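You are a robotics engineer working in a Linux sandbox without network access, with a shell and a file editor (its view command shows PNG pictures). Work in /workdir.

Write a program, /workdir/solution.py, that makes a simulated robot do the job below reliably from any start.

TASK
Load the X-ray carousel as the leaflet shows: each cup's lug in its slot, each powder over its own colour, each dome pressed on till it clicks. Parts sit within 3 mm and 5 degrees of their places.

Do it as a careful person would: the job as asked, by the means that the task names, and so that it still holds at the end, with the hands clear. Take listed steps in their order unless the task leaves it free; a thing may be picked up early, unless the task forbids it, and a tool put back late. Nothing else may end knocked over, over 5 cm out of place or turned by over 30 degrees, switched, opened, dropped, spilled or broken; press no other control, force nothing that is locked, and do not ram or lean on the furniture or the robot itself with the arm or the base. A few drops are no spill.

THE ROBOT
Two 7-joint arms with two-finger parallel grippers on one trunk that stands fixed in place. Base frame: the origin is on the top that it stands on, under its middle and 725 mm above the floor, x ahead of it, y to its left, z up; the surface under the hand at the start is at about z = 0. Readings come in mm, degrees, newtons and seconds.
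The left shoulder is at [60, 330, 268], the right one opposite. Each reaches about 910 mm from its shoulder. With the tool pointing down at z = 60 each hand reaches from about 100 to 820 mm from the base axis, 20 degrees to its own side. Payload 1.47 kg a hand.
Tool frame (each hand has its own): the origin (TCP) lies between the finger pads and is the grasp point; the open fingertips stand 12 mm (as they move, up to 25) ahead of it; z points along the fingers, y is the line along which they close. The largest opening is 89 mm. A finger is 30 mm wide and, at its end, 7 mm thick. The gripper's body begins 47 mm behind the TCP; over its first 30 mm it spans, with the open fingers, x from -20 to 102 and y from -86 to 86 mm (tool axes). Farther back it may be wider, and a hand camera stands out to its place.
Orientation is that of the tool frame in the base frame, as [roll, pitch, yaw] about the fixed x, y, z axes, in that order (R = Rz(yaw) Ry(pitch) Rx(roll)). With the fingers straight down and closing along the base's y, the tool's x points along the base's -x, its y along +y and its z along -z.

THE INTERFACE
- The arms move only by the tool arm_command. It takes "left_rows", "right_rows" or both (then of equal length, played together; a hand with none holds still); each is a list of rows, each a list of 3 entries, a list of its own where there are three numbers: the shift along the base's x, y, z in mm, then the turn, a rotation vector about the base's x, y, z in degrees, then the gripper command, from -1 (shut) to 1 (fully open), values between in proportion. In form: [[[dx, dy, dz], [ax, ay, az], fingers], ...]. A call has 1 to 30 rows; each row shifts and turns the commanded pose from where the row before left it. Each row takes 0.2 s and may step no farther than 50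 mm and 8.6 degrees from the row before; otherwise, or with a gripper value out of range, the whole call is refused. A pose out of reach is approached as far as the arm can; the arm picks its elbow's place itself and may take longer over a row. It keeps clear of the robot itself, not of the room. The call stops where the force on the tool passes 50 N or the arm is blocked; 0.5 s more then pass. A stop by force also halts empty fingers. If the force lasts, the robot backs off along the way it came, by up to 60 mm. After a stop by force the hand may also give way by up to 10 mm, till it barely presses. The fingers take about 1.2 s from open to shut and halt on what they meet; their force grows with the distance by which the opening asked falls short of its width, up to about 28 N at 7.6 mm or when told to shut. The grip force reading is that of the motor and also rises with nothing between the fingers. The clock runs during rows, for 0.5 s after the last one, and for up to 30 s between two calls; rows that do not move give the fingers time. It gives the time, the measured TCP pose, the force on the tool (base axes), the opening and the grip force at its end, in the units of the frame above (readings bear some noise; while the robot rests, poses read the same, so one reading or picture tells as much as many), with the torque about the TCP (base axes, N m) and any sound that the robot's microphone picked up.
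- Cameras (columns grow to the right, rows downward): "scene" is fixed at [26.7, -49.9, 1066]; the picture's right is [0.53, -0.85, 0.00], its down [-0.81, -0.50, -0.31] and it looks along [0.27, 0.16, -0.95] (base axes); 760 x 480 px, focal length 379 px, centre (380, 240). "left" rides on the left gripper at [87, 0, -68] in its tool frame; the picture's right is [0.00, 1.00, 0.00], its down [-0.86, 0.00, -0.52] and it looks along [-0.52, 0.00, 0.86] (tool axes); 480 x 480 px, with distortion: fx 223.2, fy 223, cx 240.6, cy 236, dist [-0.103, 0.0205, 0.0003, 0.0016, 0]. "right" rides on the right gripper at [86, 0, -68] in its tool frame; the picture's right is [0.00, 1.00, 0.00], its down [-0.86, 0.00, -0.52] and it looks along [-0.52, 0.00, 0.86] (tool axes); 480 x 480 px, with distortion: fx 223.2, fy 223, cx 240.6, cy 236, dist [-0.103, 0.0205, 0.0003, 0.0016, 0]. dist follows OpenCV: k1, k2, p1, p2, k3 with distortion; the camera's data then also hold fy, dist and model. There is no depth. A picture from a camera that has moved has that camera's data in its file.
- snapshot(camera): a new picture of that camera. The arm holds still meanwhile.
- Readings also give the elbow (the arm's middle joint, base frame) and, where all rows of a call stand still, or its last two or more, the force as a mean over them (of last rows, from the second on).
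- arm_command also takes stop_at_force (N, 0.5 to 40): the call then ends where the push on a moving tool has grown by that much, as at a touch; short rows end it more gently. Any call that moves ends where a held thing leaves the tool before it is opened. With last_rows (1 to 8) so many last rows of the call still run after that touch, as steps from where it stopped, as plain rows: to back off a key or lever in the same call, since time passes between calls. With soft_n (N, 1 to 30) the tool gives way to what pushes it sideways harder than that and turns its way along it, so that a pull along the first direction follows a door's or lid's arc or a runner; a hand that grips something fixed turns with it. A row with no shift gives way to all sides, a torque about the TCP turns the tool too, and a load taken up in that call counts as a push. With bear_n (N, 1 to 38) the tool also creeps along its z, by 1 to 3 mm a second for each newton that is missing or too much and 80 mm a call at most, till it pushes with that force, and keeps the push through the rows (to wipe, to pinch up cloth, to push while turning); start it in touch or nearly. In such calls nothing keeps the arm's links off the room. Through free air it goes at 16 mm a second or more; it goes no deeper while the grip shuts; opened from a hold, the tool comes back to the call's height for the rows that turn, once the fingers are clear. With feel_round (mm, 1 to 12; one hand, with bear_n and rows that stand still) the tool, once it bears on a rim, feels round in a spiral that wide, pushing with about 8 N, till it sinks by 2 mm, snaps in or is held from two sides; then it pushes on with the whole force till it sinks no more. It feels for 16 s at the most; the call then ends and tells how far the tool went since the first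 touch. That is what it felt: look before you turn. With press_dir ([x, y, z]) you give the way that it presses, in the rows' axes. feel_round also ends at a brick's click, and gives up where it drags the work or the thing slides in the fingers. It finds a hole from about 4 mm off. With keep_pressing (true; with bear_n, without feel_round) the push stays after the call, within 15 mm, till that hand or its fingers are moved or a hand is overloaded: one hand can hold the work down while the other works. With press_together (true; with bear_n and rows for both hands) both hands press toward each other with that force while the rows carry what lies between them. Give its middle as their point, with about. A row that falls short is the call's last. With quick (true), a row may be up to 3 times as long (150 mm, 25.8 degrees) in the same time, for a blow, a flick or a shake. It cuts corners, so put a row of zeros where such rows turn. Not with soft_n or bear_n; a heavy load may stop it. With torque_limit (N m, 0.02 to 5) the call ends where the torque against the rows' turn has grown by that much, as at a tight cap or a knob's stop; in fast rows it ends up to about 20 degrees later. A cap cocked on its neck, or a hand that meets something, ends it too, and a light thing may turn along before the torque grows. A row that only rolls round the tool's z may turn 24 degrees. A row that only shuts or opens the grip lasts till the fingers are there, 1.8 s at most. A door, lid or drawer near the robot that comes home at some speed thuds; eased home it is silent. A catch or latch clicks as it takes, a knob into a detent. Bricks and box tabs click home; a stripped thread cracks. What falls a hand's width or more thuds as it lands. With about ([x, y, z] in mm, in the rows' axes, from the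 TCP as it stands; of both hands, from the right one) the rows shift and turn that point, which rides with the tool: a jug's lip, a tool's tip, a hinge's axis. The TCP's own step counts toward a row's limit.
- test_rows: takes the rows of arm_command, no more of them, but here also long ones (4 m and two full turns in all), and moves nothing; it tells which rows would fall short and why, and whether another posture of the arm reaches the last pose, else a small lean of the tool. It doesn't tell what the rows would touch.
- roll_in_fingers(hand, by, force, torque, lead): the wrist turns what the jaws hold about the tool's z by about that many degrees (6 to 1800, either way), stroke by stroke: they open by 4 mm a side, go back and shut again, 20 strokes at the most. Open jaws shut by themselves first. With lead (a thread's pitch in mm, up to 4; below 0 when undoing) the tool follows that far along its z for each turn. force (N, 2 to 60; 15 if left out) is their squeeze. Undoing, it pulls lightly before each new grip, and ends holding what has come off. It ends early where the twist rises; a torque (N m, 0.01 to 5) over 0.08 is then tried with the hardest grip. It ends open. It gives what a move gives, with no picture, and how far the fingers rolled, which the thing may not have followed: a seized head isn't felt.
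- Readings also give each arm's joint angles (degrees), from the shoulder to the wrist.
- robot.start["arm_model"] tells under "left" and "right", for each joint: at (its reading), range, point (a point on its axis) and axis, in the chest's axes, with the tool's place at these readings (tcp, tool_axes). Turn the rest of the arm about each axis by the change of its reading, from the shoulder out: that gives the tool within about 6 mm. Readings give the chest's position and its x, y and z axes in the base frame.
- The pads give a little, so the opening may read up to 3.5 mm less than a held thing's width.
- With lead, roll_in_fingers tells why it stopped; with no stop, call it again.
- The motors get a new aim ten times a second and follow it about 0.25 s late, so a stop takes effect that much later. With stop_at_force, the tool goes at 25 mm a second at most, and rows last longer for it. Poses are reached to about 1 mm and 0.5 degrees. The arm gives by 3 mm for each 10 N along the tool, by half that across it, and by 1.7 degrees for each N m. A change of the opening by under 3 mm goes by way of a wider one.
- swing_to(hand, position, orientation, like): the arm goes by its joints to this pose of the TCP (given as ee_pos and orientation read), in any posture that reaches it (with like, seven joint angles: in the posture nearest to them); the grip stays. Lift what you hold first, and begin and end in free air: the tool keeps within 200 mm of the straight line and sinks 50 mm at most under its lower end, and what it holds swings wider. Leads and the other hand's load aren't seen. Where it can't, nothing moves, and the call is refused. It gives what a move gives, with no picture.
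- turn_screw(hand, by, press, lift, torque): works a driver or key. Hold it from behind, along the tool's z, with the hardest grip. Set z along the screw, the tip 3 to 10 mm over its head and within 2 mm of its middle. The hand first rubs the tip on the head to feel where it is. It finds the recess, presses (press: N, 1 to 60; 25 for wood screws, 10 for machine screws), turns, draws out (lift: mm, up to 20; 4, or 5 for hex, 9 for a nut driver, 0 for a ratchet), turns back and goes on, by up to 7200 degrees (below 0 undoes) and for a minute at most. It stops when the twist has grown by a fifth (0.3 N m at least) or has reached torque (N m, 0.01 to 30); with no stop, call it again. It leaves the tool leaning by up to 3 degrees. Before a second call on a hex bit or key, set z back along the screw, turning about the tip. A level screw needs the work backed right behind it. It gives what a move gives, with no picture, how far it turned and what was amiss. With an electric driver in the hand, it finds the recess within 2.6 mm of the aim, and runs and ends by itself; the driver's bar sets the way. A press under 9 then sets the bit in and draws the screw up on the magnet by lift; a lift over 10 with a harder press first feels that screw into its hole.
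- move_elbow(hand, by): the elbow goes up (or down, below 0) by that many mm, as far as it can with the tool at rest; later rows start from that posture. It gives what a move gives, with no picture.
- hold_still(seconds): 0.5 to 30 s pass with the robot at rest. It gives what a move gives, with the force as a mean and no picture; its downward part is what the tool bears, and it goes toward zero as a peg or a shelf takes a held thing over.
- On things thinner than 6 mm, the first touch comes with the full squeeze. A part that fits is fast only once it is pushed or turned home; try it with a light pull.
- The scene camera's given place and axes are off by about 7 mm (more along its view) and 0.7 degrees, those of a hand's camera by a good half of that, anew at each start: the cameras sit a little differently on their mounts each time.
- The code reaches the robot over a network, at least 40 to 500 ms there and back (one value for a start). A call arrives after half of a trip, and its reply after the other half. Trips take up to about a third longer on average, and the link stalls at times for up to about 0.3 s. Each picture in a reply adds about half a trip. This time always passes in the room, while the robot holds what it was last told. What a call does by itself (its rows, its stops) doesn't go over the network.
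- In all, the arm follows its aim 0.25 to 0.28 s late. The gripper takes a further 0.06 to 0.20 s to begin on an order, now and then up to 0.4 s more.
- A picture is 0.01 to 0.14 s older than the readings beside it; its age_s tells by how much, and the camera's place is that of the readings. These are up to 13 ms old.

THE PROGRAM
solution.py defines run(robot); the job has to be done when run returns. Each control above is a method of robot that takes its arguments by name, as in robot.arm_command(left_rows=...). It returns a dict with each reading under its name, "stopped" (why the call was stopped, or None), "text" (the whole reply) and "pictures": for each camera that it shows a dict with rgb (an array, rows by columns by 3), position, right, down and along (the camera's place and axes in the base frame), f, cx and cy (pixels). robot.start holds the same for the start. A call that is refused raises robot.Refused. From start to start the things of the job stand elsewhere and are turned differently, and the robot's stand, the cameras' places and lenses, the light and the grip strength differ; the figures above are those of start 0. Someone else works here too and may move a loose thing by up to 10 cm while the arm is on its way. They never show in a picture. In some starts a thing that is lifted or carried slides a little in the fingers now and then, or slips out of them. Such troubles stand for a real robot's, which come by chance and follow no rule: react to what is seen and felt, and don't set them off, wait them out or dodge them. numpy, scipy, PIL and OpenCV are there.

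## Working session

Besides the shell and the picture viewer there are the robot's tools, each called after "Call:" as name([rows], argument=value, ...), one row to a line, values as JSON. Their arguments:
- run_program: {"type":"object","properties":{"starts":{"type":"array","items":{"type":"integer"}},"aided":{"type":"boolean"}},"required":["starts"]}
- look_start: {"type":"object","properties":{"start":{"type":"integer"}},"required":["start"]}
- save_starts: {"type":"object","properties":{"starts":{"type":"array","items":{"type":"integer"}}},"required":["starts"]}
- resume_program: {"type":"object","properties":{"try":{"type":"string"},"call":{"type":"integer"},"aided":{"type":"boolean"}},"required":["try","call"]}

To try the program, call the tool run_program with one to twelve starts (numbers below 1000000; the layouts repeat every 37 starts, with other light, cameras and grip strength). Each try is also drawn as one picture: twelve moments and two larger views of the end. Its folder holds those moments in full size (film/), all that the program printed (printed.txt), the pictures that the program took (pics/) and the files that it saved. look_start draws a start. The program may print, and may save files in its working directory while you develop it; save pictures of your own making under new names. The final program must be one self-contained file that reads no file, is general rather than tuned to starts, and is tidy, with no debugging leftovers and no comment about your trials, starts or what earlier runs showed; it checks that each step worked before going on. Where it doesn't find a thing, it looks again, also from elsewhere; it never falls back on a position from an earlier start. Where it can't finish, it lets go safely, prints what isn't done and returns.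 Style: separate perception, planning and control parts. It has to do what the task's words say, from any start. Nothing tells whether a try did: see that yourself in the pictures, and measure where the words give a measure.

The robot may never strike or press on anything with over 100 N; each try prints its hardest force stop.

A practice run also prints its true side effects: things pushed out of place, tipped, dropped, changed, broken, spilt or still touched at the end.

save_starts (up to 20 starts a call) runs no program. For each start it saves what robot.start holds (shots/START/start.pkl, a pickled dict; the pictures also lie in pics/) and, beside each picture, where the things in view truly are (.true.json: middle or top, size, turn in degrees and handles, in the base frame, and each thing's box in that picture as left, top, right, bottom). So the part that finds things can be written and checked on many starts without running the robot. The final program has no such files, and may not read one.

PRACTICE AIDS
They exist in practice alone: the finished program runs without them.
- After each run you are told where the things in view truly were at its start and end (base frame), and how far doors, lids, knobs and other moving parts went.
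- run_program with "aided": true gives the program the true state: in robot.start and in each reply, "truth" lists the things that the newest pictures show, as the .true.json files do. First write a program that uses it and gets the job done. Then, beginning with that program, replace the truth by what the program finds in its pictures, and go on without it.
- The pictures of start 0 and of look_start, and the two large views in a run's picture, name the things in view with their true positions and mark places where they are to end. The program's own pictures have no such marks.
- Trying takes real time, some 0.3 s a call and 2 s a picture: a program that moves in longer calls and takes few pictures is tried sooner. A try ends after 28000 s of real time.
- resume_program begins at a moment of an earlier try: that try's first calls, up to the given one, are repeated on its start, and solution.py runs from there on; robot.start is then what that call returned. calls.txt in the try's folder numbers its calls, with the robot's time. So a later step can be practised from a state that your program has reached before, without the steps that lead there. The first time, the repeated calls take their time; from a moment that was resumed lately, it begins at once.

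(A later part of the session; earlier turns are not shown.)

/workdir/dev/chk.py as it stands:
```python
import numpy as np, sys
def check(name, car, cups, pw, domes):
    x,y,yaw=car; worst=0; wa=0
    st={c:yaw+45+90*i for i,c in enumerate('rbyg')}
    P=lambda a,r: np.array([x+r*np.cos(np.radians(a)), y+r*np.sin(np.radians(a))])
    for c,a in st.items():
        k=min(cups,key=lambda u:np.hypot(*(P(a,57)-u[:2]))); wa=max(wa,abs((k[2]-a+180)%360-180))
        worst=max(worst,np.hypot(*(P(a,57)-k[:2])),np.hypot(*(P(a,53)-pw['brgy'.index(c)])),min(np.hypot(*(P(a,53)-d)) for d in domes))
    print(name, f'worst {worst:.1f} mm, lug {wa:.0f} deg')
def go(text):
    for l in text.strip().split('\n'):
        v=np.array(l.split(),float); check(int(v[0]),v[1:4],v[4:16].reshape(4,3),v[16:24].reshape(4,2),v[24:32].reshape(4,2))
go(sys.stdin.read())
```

Call:
run_program(starts=[465,466,467,468,469,470,471,472,473,474,475,476])

```text
start 465: the program ran to its end; ended at 462 s after 286 calls; force stops 0; side effects: none; picture: runs/053_start465/film.png
truly, at the start (base frame, mm): sample carousel middle [226.0, 35.0, 19.0], turned -89.0 degrees; sample cup middle [179.0, -135.0, 11.0], turned 155.0 degrees; sample cup middle [357.0, 476.0, 11.0], turned 174.0 degrees; red powder sample middle [374.0, 56.0, 7.0], turned -27.0 degrees; sample cup middle [278.0, 289.0, 11.0], turned -122.0 degrees; green powder sample middle [229.0, -358.0, 7.0], turned 111.0 degrees; sample cup middle [71.0, 142.0, 11.0], turned 179.0 degrees; yellow powder sample middle [280.0, -174.0, 7.0], turned -143.0 degrees; sample dome middle [205.0, 475.0, 12.0], turned -46.0 degrees; sample dome middle [258.0, 201.0, 12.0], turned -125.0 degrees; sample dome middle [225.0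, -275.0, 12.0], turned 178.0 degrees; sample dome middle [301.0, -303.0, 12.0], turned 19.0 degrees; leaflet middle [528.0, 39.0, 133.0], turned -84.0 degrees; box of nitrile gloves middle [600.0, 480.0, 33.0], turned -86.0 degrees
truly, at the end (base frame, mm): sample carousel middle [226.0, 35.0, 19.0], turned -89.0 degrees; sample cup middle [185.0, 74.0, 23.0], turned 137.0 degrees; blue powder sample middle [262.0, 74.0, 36.0], turned -175.0 degrees; sample cup middle [265.0, 76.0, 23.0], turned 47.0 degrees; red powder sample middle [264.0, -2.0, 36.0], turned -40.0 degrees; sample cup middle [186.0, -6.0, 23.0], turned -133.0 degrees; green powder sample middle [189.0, -3.0, 36.0], turned 137.0 degrees; sample cup middle [267.0, -4.0, 23.0], turned -42.0 degrees; yellow powder sample middle [188.0, 71.0, 36.0], turned -156.0 degrees; sample dome middle [188.0, 72.0, 40.0], turned -60.0 degrees; sample dome middle [262.0, 74.0, 40.0], turned -119.0 degrees; sample dome middle [264.0, -1.0, 40.0], turned 164.0 degrees; sample dome middle [189.0, -4.0, 40.0], turned 27.0 degrees; box of nitrile gloves middle [600.0, 480.0, 33.0], turned -86.0 degrees
Setback: stopped in row 6 (right hand): the held thing left the tool.
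Setback: stopped in row 8 (right hand): the held thing left the tool.
The carousel is loaded.

start 466: the program ran to its end; ended at 464 s after 262 calls; force stops 0; side effects: none; picture: runs/053_start466/film.png
truly, at the start (base frame, mm): sample carousel middle [331.0, 197.0, 19.0], turned -58.0 degrees; sample cup middle [413.0, 464.0, 11.0], turned 109.0 degrees; blue powder sample middle [107.0, 139.0, 7.0], turned 140.0 degrees; sample cup middle [554.0, 348.0, 11.0], turned -122.0 degrees; red powder sample middle [315.0, -220.0, 7.0], turned 89.0 degrees; sample cup middle [494.0, 294.0, 11.0], turned -122.0 degrees; green powder sample middle [269.0, -163.0, 7.0], turned 34.0 degrees; sample cup middle [523.0, 546.0, 11.0], turned -176.0 degrees; yellow powder sample middle [352.0, 5.0, 7.0], turned -53.0 degrees; sample dome middle [820.0, 464.0, 12.0], turned 173.0 degrees; sample dome middle [660.0, 415.0, 12.0], turned 74.0 degrees; sample dome middle [32.0, 93.0, 12.0], turned -78.0 degrees; sample dome middle [256.0, 9.0, 12.0], turned -127.0 degrees; leaflet middle [609.0, 65.0, 133.0], turned -135.0 degrees
truly, at the end (base frame, mm): sample carousel middle [331.0, 196.0, 19.0], turned -57.0 degrees; sample cup middle [343.0, 252.0, 23.0], turned 79.0 degrees; blue powder sample middle [342.0, 249.0, 36.0], turned 148.0 degrees; sample cup middle [386.0, 185.0, 23.0], turned -12.0 degrees; red powder sample middle [382.0, 185.0, 36.0], turned 108.0 degrees; sample cup middle [319.0, 141.0, 23.0], turned -102.0 degrees; green powder sample middle [320.0, 144.0, 36.0], turned 52.0 degrees; sample cup middle [275.0, 208.0, 23.0], turned 169.0 degrees; yellow powder sample middle [278.0, 208.0, 36.0], turned -55.0 degrees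; sample dome middle [342.0, 249.0, 40.0], turned -179.0 degrees; sample dome middle [382.0, 185.0, 40.0], turned 72.0 degrees; sample dome middle [279.0, 207.0, 40.0], turned -90.0 degrees; sample dome middle [320.0, 144.0, 40.0], turned -119.0 degrees
The carousel is loaded.

start 467: the program ran to its end; ended at 570 s after 346 calls; force stops 0; side effects: none; picture: runs/053_start467/film.png
truly, at the start (base frame, mm): sample carousel middle [225.0, -147.0, 19.0], turned -99.0 degrees; blue powder sample middle [238.0, -10.0, 7.0], turned 144.0 degrees; sample cup middle [396.0, -116.0, 11.0], turned -33.0 degrees; red powder sample middle [213.0, -412.0, 7.0], turned -112.0 degrees; sample cup middle [171.0, 135.0, 11.0], turned -153.0 degrees; green powder sample middle [317.0, -404.0, 7.0], turned 76.0 degrees; sample cup middle [211.0, 276.0, 11.0], turned 37.0 degrees; yellow powder sample middle [362.0, 32.0, 7.0], turned -168.0 degrees; sample dome middle [280.0, 399.0, 12.0], turned -102.0 degrees; sample dome middle [321.0, 230.0, 12.0], turned 52.0 degrees; sample dome middle [477.0, -493.0, 12.0], turned -137.0 degrees; sample dome middle [330.0, -308.0, 12.0], turned -171.0 degrees; leaflet middle [627.0, -65.0, 133.0], turned -99.0 degrees
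truly, at the end (base frame, mm): sample carousel middle [226.0, -147.0, 19.0], turned -99.0 degrees; sample cup middle [180.0, -180.0, 23.0], turned -144.0 degrees; blue powder sample middle [269.0, -116.0, 36.0], turned 140.0 degrees; sample cup middle [271.0, -114.0, 23.0], turned 36.0 degrees; red powder sample middle [256.0, -191.0, 36.0], turned -106.0 degrees; sample cup middle [192.0, -102.0, 23.0], turned 126.0 degrees; green powder sample middle [183.0, -178.0, 36.0], turned 72.0 degrees; sample cup middle [258.0, -194.0, 23.0], turned -54.0 degrees; yellow powder sample middle [194.0, -105.0, 36.0], turned -172.0 degrees; sample dome middle [183.0, -178.0, 40.0], turned -167.0 degrees; sample dome middle [256.0, -191.0, 40.0], turned 39.0 degrees; sample dome middle [194.0, -105.0, 40.0], turned -141.0 degrees; sample dome middle [268.0, -116.0, 40.0], turned -165.0 degrees
Setback: the left hand did not get hold of the cup.
Setback: stopped in row 23 (left hand): the held thing left the tool.
Setback: a cup is not where it was seen.
The carousel is loaded.

start 468: the program ran to its end; ended at 469 s after 250 calls; force stops 0; side effects: none; picture: runs/053_start468/film.png
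truly, at the start (base frame, mm): sample carousel middle [269.0, 257.0, 19.0], turned -90.0 degrees; blue powder sample middle [332.0, 120.0, 7.0], turned -8.0 degrees; sample cup middle [110.0, 626.0, 11.0], turned 89.0 degrees; red powder sample middle [259.0, 43.0, 7.0], turned 89.0 degrees; sample cup middle [349.0, 421.0, 11.0], turned -23.0 degrees; green powder sample middle [298.0, -44.0, 7.0], turned -21.0 degrees; sample cup middle [291.0, 502.0, 11.0], turned 155.0 degrees; yellow powder sample middle [364.0, -66.0, 7.0], turned -139.0 degrees; sample dome middle [211.0, 401.0, 12.0], turned 96.0 degrees; sample dome middle [413.0, 573.0, 12.0], turned -159.0 degrees; sample dome middle [441.0, -135.0, 12.0], turned -174.0 degrees; sample dome middle [239.0, -156.0, 12.0], turned -56.0 degrees; leaflet middle [550.0, 227.0, 133.0], turned -84.0 degrees
truly, at the end (base frame, mm): sample carousel middle [269.0, 258.0, 19.0], turned -91.0 degrees; sample cup middle [228.0, 219.0, 23.0], turned -136.0 degrees; blue powder sample middle [306.0, 295.0, 36.0], turned -23.0 degrees; sample cup middle [230.0, 300.0, 23.0], turned 135.0 degrees; red powder sample middle [306.0, 221.0, 36.0], turned 82.0 degrees; sample cup middle [308.0, 218.0, 23.0], turned -47.0 degrees; green powder sample middle [230.0, 222.0, 36.0], turned -25.0 degrees; sample cup middle [309.0, 298.0, 23.0], turned 44.0 degrees; yellow powder sample middle [233.0, 297.0, 36.0], turned -135.0 degrees; sample dome middle [232.0, 297.0, 40.0], turned 91.0 degrees; sample dome middle [306.0, 295.0, 40.0], turned -165.0 degrees; sample dome middle [306.0, 221.0, 40.0], turned 180.0 degrees; sample dome middle [230.0, 222.0, 40.0], turned -71.0 degrees
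The carousel is loaded.

start 469: the program ran to its end; ended at 486 s after 275 calls; force stops 0; side effects: none; picture: runs/053_start469/film.png
truly, at the start (base frame, mm): sample carousel middle [315.0, 200.0, 19.0], turned -90.0 degrees; sample cup middle [336.0, 619.0, 11.0], turned 104.0 degrees; blue powder sample middle [442.0, 278.0, 7.0], turned -82.0 degrees; sample cup middle [346.0, 372.0, 11.0], turned -47.0 degrees; red powder sample middle [463.0, 165.0, 7.0], turned -123.0 degrees; sample cup middle [462.0, 621.0, 11.0], turned -61.0 degrees; green powder sample middle [400.0, 71.0, 7.0], turned 65.0 degrees; sample cup middle [93.0, 485.0, 11.0], turned -172.0 degrees; yellow powder sample middle [277.0, 73.0, 7.0], turned -170.0 degrees; sample dome middle [455.0, 451.0, 12.0], turned -96.0 degrees; sample dome middle [153.0, 412.0, 12.0], turned 82.0 degrees; sample dome middle [168.0, 20.0, 12.0], turned 126.0 degrees; sample dome middle [136.0, 240.0, 12.0], turned -49.0 degrees; leaflet middle [626.0, 126.0, 133.0], turned -97.0 degrees
truly, at the end (base frame, mm): sample carousel middle [315.0, 200.0, 19.0], turned -90.0 degrees; sample cup middle [355.0, 239.0, 23.0], turned 46.0 degrees; blue powder sample middle [352.0, 236.0, 36.0], turned -87.0 degrees; sample cup middle [354.0, 160.0, 23.0], turned -45.0 degrees; red powder sample middle [351.0, 162.0, 36.0], turned -128.0 degrees; sample cup middle [274.0, 160.0, 23.0], turned -136.0 degrees; green powder sample middle [278.0, 163.0, 36.0], turned 59.0 degrees; sample cup middle [274.0, 240.0, 23.0], turned 136.0 degrees; yellow powder sample middle [277.0, 237.0, 36.0], turned -175.0 degrees; sample dome middle [352.0, 236.0, 40.0], turned -100.0 degrees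; sample dome middle [352.0, 162.0, 40.0], turned 57.0 degrees; sample dome middle [277.0, 163.0, 40.0], turned 130.0 degrees; sample dome middle [277.0, 238.0, 40.0], turned -37.0 degrees
Setback: the cup slipped.
Setback: a dome is not where it was seen.
The carousel is loaded.

start 470: the program ran to its end; ended at 494 s after 318 calls; force stops 0; side effects: none; picture: runs/053_start470/film.png
truly, at the start (base frame, mm): sample carousel middle [239.0, -269.0, 19.0], turned 101.0 degrees; sample cup middle [227.0, -77.0, 11.0], turned -74.0 degrees; blue powder sample middle [191.0, -506.0, 7.0], turned 156.0 degrees; sample cup middle [470.0, 96.0, 11.0], turned 87.0 degrees; red powder sample middle [59.0, -712.0, 7.0], turned 68.0 degrees; sample cup middle [101.0, 167.0, 11.0], turned 155.0 degrees; yellow powder sample middle [74.0, -582.0, 7.0], turned 147.0 degrees; sample dome middle [156.0, -40.0, 12.0], turned 79.0 degrees; sample dome middle [298.0, -76.0, 12.0], turned -8.0 degrees; sample dome middle [255.0, -565.0, 12.0], turned -157.0 degrees; sample dome middle [275.0, -444.0, 12.0], turned -10.0 degrees; leaflet middle [485.0, -295.0, 133.0], turned -89.0 degrees; box of nitrile gloves middle [600.0, 180.0, 33.0], turned -86.0 degrees
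truly, at the end (base frame, mm): sample carousel middle [239.0, -270.0, 19.0], turned 101.0 degrees; sample cup middle [285.0, -302.0, 23.0], turned -34.0 degrees; blue powder sample middle [209.0, -313.0, 36.0], turned 155.0 degrees; sample cup middle [271.0, -222.0, 23.0], turned 55.0 degrees; red powder sample middle [195.0, -240.0, 36.0], turned 113.0 degrees; sample cup middle [192.0, -239.0, 23.0], turned 147.0 degrees; green powder sample middle [268.0, -225.0, 36.0], turned 86.0 degrees; sample cup middle [207.0, -317.0, 23.0], turned -124.0 degrees; yellow powder sample middle [283.0, -300.0, 36.0], turned 143.0 degrees; sample dome middle [195.0, -241.0, 40.0], turned 85.0 degrees; sample dome middle [268.0, -225.0, 40.0], turned -12.0 degrees; sample dome middle [209.0, -314.0, 40.0], turned -162.0 degrees; sample dome middle [282.0, -300.0, 40.0], turned -14.0 degrees; box of nitrile gloves middle [600.0, 180.0, 33.0], turned -86.0 degrees
Setback: stopped in row 8 (left hand): the force on the tool changed by as much as was asked.
Setback: stopped in row 5 (right hand): the held thing left the tool.
The carousel is loaded.

start 471: the program ran to its end; ended at 441 s after 263 calls; force stops 0; side effects: none; picture: runs/053_start471/film.png
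truly, at the start (base frame, mm): sample carousel middle [275.0, -341.0, 19.0], turned 60.0 degrees; sample cup middle [403.0, -86.0, 11.0], turned 58.0 degrees; blue powder sample middle [349.0, -502.0, 7.0], turned -161.0 degrees; sample cup middle [221.0, 128.0, 11.0], turned 49.0 degrees; sample cup middle [268.0, -53.0, 11.0], turned -82.0 degrees; green powder sample middle [247.0, -149.0, 7.0], turned -163.0 degrees; sample cup middle [188.0, 44.0, 11.0], turned 7.0 degrees; yellow powder sample middle [115.0, -253.0, 7.0], turned 37.0 degrees; sample dome middle [452.0, 82.0, 12.0], turned 179.0 degrees; sample dome middle [274.0, 218.0, 12.0], turned 179.0 degrees; sample dome middle [334.0, -711.0, 12.0], turned -128.0 degrees; sample dome middle [326.0, -578.0, 12.0], turned -68.0 degrees; leaflet middle [555.0, -331.0, 133.0], turned -92.0 degrees; box of nitrile gloves middle [650.0, 230.0, 33.0], turned -86.0 degrees
truly, at the end (base frame, mm): sample carousel middle [275.0, -341.0, 19.0], turned 60.0 degrees; sample cup middle [330.0, -326.0, 23.0], turned 14.0 degrees; blue powder sample middle [223.0, -355.0, 36.0], turned -146.0 degrees; sample cup middle [219.0, -356.0, 23.0], turned -165.0 degrees; red powder sample middle [262.0, -289.0, 36.0], turned -96.0 degrees; sample cup middle [289.0, -396.0, 23.0], turned -76.0 degrees; green powder sample middle [326.0, -327.0, 36.0], turned -148.0 degrees; sample cup middle [261.0, -286.0, 23.0], turned 106.0 degrees; yellow powder sample middle [288.0, -392.0, 36.0], turned 32.0 degrees; sample dome middle [262.0, -290.0, 40.0], turned 84.0 degrees; sample dome middle [223.0, -355.0, 40.0], turned -142.0 degrees; sample dome middle [326.0, -327.0, 40.0], turned -124.0 degrees; sample dome middle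 [288.0, -392.0, 40.0], turned -83.0 degrees; box of nitrile gloves middle [650.0, 230.0, 33.0], turned -86.0 degrees
Setback: the right hand did not get hold of the dome.
The carousel is loaded.

start 472: the program ran to its end; ended at 555 s after 304 calls; force stops 0; side effects: none; picture: runs/053_start472/film.png
truly, at the start (base frame, mm): sample carousel middle [258.0, -57.0, 19.0], turned -164.0 degrees; sample cup middle [201.0, 195.0, 11.0], turned 36.0 degrees; blue powder sample middle [403.0, -268.0, 7.0], turned -39.0 degrees; sample cup middle [467.0, 43.0, 11.0], turned 169.0 degrees; red powder sample middle [301.0, -240.0, 7.0], turned -169.0 degrees; sample cup middle [232.0, 436.0, 11.0], turned 93.0 degrees; green powder sample middle [400.0, -371.0, 7.0], turned -120.0 degrees; sample cup middle [419.0, 388.0, 11.0], turned 161.0 degrees; yellow powder sample middle [270.0, 103.0, 7.0], turned 0.0 degrees; sample dome middle [314.0, 476.0, 12.0], turned 14.0 degrees; sample dome middle [422.0, 118.0, 12.0], turned 36.0 degrees; sample dome middle [465.0, -170.0, 12.0], turned 7.0 degrees; sample dome middle [276.0, -390.0, 12.0], turned 30.0 degrees; leaflet middle [635.0, 4.0, 133.0], turned -94.0 degrees
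truly, at the end (base frame, mm): sample carousel middle [258.0, -57.0, 19.0], turned -164.0 degrees; sample cup middle [231.0, -108.0, 23.0], turned -119.0 degrees; blue powder sample middle [303.0, -82.0, 36.0], turned -34.0 degrees; sample cup middle [209.0, -30.0, 23.0], turned 151.0 degrees; red powder sample middle [233.0, -104.0, 36.0], turned -167.0 degrees; sample cup middle [307.0, -84.0, 23.0], turned -29.0 degrees; green powder sample middle [212.0, -33.0, 36.0], turned -99.0 degrees; sample cup middle [285.0, -8.0, 23.0], turned 60.0 degrees; yellow powder sample middle [282.0, -11.0, 36.0], turned 1.0 degrees; sample dome middle [212.0, -32.0, 40.0], turned 5.0 degrees; sample dome middle [283.0, -11.0, 40.0], turned 58.0 degrees; sample dome middle [304.0, -82.0, 40.0], turned 18.0 degrees; sample dome middle [233.0, -104.0, 40.0], turned 31.0 degrees
Setback: stopped in row 20 (left hand): the held thing left the tool.
Setback: a cup is not where it was seen.
Setback: a cup is not where it was seen.
The carousel is loaded.

start 473: the program ran to its end; ended at 498 s after 263 calls; force stops 0; side effects: none; picture: runs/053_start473/film.png
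truly, at the start (base frame, mm): sample carousel middle [300.0, 170.0, 19.0], turned -2.0 degrees; sample cup middle [342.0, 439.0, 11.0], turned 82.0 degrees; blue powder sample middle [373.0, -139.0, 7.0], turned 34.0 degrees; sample cup middle [395.0, 515.0, 11.0], turned 146.0 degrees; red powder sample middle [307.0, -3.0, 7.0], turned 51.0 degrees; sample cup middle [225.0, 334.0, 11.0], turned -166.0 degrees; green powder sample middle [308.0, -236.0, 7.0], turned 40.0 degrees; sample cup middle [385.0, 348.0, 11.0], turned 115.0 degrees; yellow powder sample middle [127.0, 249.0, 7.0], turned 104.0 degrees; sample dome middle [233.0, 433.0, 12.0], turned -99.0 degrees; sample dome middle [226.0, 506.0, 12.0], turned 79.0 degrees; sample dome middle [243.0, -123.0, 12.0], turned -126.0 degrees; sample dome middle [439.0, -176.0, 12.0], turned 174.0 degrees; leaflet middle [564.0, 133.0, 133.0], turned -95.0 degrees; box of nitrile gloves middle [650.0, 580.0, 33.0], turned -86.0 degrees
truly, at the end (base frame, mm): sample carousel middle [300.0, 170.0, 19.0], turned -2.0 degrees; sample cup middle [341.0, 209.0, 23.0], turned 43.0 degrees; blue powder sample middle [263.0, 209.0, 36.0], turned 47.0 degrees; sample cup middle [339.0, 129.0, 23.0], turned -47.0 degrees; red powder sample middle [338.0, 206.0, 36.0], turned 64.0 degrees; sample cup middle [258.0, 131.0, 23.0], turned -137.0 degrees; green powder sample middle [337.0, 132.0, 36.0], turned 53.0 degrees; sample cup middle [261.0, 211.0, 23.0], turned 134.0 degrees; yellow powder sample middle [261.0, 134.0, 36.0], turned 107.0 degrees; sample dome middle [264.0, 208.0, 40.0], turned -96.0 degrees; sample dome middle [338.0, 206.0, 40.0], turned 82.0 degrees; sample dome middle [261.0, 134.0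, 40.0], turned -113.0 degrees; sample dome middle [337.0, 131.0, 40.0], turned 166.0 degrees
Setback: a yellow powder is not where it was seen.
The carousel is loaded.

start 474: the program ran to its end; ended at 528 s after 296 calls; force stops 0; side effects: none; picture: runs/053_start474/film.png
truly, at the start (base frame, mm): sample carousel middle [243.0, 224.0, 19.0], turned 50.0 degrees; sample cup middle [491.0, 387.0, 11.0], turned -11.0 degrees; sample cup middle [387.0, 352.0, 11.0], turned 133.0 degrees; red powder sample middle [104.0, -62.0, 7.0], turned 79.0 degrees; sample cup middle [711.0, 271.0, 11.0], turned 21.0 degrees; green powder sample middle [155.0, -136.0, 7.0], turned -12.0 degrees; sample cup middle [287.0, 458.0, 11.0], turned 109.0 degrees; yellow powder sample middle [43.0, 155.0, 7.0], turned -33.0 degrees; sample dome middle [513.0, 264.0, 12.0], turned -109.0 degrees; sample dome middle [447.0, 462.0, 12.0], turned 100.0 degrees; sample dome middle [198.0, -30.0, 12.0], turned -117.0 degrees; sample dome middle [292.0, 76.0, 12.0], turned -156.0 degrees; leaflet middle [520.0, 54.0, 133.0], turned -139.0 degrees
truly, at the end (base frame, mm): sample carousel middle [243.0, 224.0, 19.0], turned 50.0 degrees; sample cup middle [247.0, 167.0, 23.0], turned -85.0 degrees; blue powder sample middle [190.0, 220.0, 36.0], turned -33.0 degrees; sample cup middle [237.0, 281.0, 23.0], turned 96.0 degrees; red powder sample middle [238.0, 277.0, 36.0], turned 104.0 degrees; sample cup middle [186.0, 219.0, 23.0], turned -175.0 degrees; green powder sample middle [296.0, 229.0, 36.0], turned -7.0 degrees; sample cup middle [299.0, 229.0, 23.0], turned 5.0 degrees; yellow powder sample middle [247.0, 171.0, 36.0], turned -28.0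 degrees; sample dome middle [238.0, 277.0, 40.0], turned -134.0 degrees; sample dome middle [190.0, 220.0, 40.0], turned 86.0 degrees; sample dome middle [295.0, 229.0, 40.0], turned -92.0 degrees; sample dome middle [247.0, 171.0, 40.0], turned -151.0 degrees; leaflet middle [520.0, 54.0, 133.0], turned -139.0 degrees
Setback: a cup is not where it was seen.
The carousel is loaded.

start 475: the program ran to its end; ended at 403 s after 253 calls; force stops 0; side effects: none; picture: runs/053_start475/film.png
truly, at the start (base frame, mm): sample carousel middle [360.0, -104.0, 19.0], turned 5.0 degrees; sample cup middle [105.0, -17.0, 11.0], turned 7.0 degrees; blue powder sample middle [373.0, -267.0, 7.0], turned 19.0 degrees; sample cup middle [196.0, -97.0, 11.0], turned 153.0 degrees; red powder sample middle [247.0, -404.0, 7.0], turned -129.0 degrees; sample cup middle [421.0, 158.0, 11.0], turned -171.0 degrees; green powder sample middle [199.0, -180.0, 7.0], turned 101.0 degrees; sample cup middle [341.0, 203.0, 11.0], turned -143.0 degrees; yellow powder sample middle [373.0, -350.0, 7.0], turned 16.0 degrees; sample dome middle [156.0, 146.0, 12.0], turned -58.0 degrees; sample dome middle [251.0, 264.0, 12.0], turned -40.0 degrees; sample dome middle [466.0, -475.0, 12.0], turned 80.0 degrees; sample dome middle [146.0, -240.0, 12.0], turned 166.0 degrees; leaflet middle [604.0, -183.0, 133.0], turned -83.0 degrees
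truly, at the end (base frame, mm): sample carousel middle [360.0, -104.0, 19.0], turned 5.0 degrees; sample cup middle [396.0, -61.0, 23.0], turned 49.0 degrees; blue powder sample middle [319.0, -71.0, 36.0], turned 9.0 degrees; sample cup middle [404.0, -141.0, 23.0], turned -39.0 degrees; red powder sample middle [394.0, -64.0, 36.0], turned -130.0 degrees; sample cup middle [324.0, -148.0, 23.0], turned -129.0 degrees; green powder sample middle [401.0, -138.0, 36.0], turned 92.0 degrees; sample cup middle [317.0, -68.0, 23.0], turned 141.0 degrees; yellow powder sample middle [327.0, -144.0, 36.0], turned 7.0 degrees; sample dome middle [320.0, -71.0, 40.0], turned -68.0 degrees; sample dome middle [394.0, -64.0, 40.0], turned -20.0 degrees; sample dome middle [401.0, -138.0, 40.0], turned 87.0 degrees; sample dome middle [327.0, -145.0, 40.0], turned 166.0 degrees; box of nitrile gloves middle [700.0, 380.0, 33.0], turned -86.0 degrees
The carousel is loaded.

start 476: the program ran to its end; ended at 538 s after 286 calls; force stops 0; side effects: none; picture: runs/053_start476/film.png
truly, at the start (base frame, mm): sample carousel middle [365.0, 186.0, 19.0], turned 138.0 degrees; sample cup middle [511.0, 323.0, 11.0], turned 80.0 degrees; blue powder sample middle [181.0, 125.0, 7.0], turned -107.0 degrees; sample cup middle [235.0, 335.0, 11.0], turned 180.0 degrees; red powder sample middle [275.0, -121.0, 7.0], turned 157.0 degrees; sample cup middle [660.0, 339.0, 11.0], turned 47.0 degrees; green powder sample middle [97.0, 229.0, 7.0], turned -170.0 degrees; sample cup middle [364.0, 457.0, 11.0], turned 76.0 degrees; yellow powder sample middle [131.0, -98.0, 7.0], turned -149.0 degrees; sample dome middle [521.0, 562.0, 12.0], turned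 13.0 degrees; sample dome middle [333.0, 349.0, 12.0], turned 53.0 degrees; sample dome middle [155.0, 273.0, 12.0], turned 154.0 degrees; sample dome middle [136.0, 70.0, 12.0], turned 105.0 degrees; leaflet middle [516.0, -1.0, 133.0], turned -141.0 degrees
truly, at the end (base frame, mm): sample carousel middle [365.0, 186.0, 19.0], turned 138.0 degrees; sample cup middle [422.0, 190.0, 23.0], turned 3.0 degrees; blue powder sample middle [368.0, 133.0, 36.0], turned -93.0 degrees; sample cup middle [309.0, 183.0, 23.0], turned -177.0 degrees; red powder sample middle [313.0, 183.0, 36.0], turned -170.0 degrees; sample cup middle [362.0, 243.0, 23.0], turned 93.0 degrees; green powder sample middle [362.0, 240.0, 36.0], turned -158.0 degrees; sample cup middle [369.0, 129.0, 23.0], turned -86.0 degrees; yellow powder sample middle [418.0, 189.0, 36.0], turned -136.0 degrees; sample dome middle [418.0, 189.0, 40.0], turned 5.0 degrees; sample dome middle [362.0, 239.0, 40.0], turned 56.0 degrees; sample dome middle [368.0, 133.0, 40.0], turned 97.0 degrees; sample dome middle [313.0, 183.0, 40.0], turned 98.0 degrees; leaflet middle [516.0, -1.0, 133.0], turned -141.0 degrees
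Setback: stopped in row 8 (left hand): the held thing left the tool.
Setback: stopped in row 8 (left hand): the held thing left the tool.
The carousel is loaded.
```

```bash
cd /workdir && ls runs/053_start470 && python3 dev/chk.py <<'EOF'
465 226 35 -89 185 74 137 265 76 47 186 -6 -133 267 -4 -42 262 74 264 -2 189 -3 188 71 188 72 262 74 264 -1 189 -4
466 331 196 -57 343 252 79 386 185 -12 319 141 -102 275 208 169 342 249 382 185 320 144 278 208 342 249 382 185 279 207 320 144
467 226 -147 -99 180 -180 -144 271 -114 36 192 -102 126 258 -194 -54 269 -116 256 -191 183 -178 194 -105 183 -178 256 -191 194 -105 268 -116
468 269 258 -91 228 219 -136 230 300 135 308 218 -47 309 298 44 306 295 306 221 230 222 233 297 232 297 306 295 306 221 230 222
469 315 200 -90 355 239 46 354 160 -45 274 160 -136 274 240 136 352 236 351 162 278 163 277 237 352 236 352 162 277 163 277 238
470 239 -270 101 285 -302 -34 271 -222 55 192 -239 147 207 -317 -124 209 -313 195 -240 268 -225 283 -300 195 -241 268 -225 209 -314 282 -300
471 275 -341 60 330 -326 14 219 -356 -165 289 -396 -76 261 -286 106 223 -355 262 -289 326 -327 288 -392 262 -290 223 -355 326 -327 288 -392
472 258 -57 -164 231 -108 -119 209 -30 151 307 -84 -29 285 -8 60 303 -82 233 -104 212 -33 282 -11 212 -32 283 -11 304 -82 233 -104
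473 300 170 -2 341 209 43 339 129 -47 258 131 -137 261 211 134 263 209 338 206 337 132 261 134 264 208 338 206 261 134 337 131
474 243 224 50 247 167 -85 237 281 96 186 219 -175 299 229 5 190 220 238 277 296 229 247 171 238 277 190 220 295 229 247 171
475 360 -104 5 396 -61 49 404 -141 -39 324 -148 -129 317 -68 141 319 -71 394 -64 401 -138 327 -144 320 -71 394 -64 401 -138 327 -145
476 365 186 138 422 190 3 309 183 -177 362 243 93 369 129 -86 368 133 313 183 362 240 418 189 418 189 362 239 368 133 313 183
EOF
for s in $(seq 465 476); do echo $s $(grep -ciE "snap|click" runs/053_start$s/calls.txt); done; head -20 runs/053_start470/calls.txt
```

```text
calls.txt
film
film.png
pics
printed.txt
solution.py
465 worst 1.2 mm, lug 2 deg
466 worst 1.5 mm, lug 1 deg
467 worst 1.7 mm, lug 0 deg
468 worst 1.2 mm, lug 1 deg
469 worst 1.6 mm, lug 1 deg
470 worst 1.3 mm, lug 1 deg
471 worst 1.1 mm, lug 1 deg
472 worst 1.7 mm, lug 1 deg
473 worst 1.1 mm, lug 1 deg
474 worst 1.1 mm, lug 1 deg
475 worst 1.2 mm, lug 1 deg
476 worst 1.1 mm, lug 1 deg
465 60
466 54
467 69
468 54
469 58
470 66
471 56
472 61
473 56
474 70
475 54
476 60
1 6.4 s test_rows
2 8.8 s arm_command
3 9.2 s test_rows
4 11.8 s arm_command
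5 11.8 s snapshot
6 13.6 s test_rows
7 17.8 s arm_command
8 17.8 s snapshot
9 20.0 s test_rows
10 24.0 s arm_command
11 25.0 s move_elbow
12 25.0 s snapshot
13 26.7 s test_rows
14 30.2 s arm_command
15 30.3 s snapshot
16 31.9 s test_rows
17 33.2 s arm_command
18 34.6 s arm_command
19 36.8 s arm_command
20 38.6 s arm_command
```

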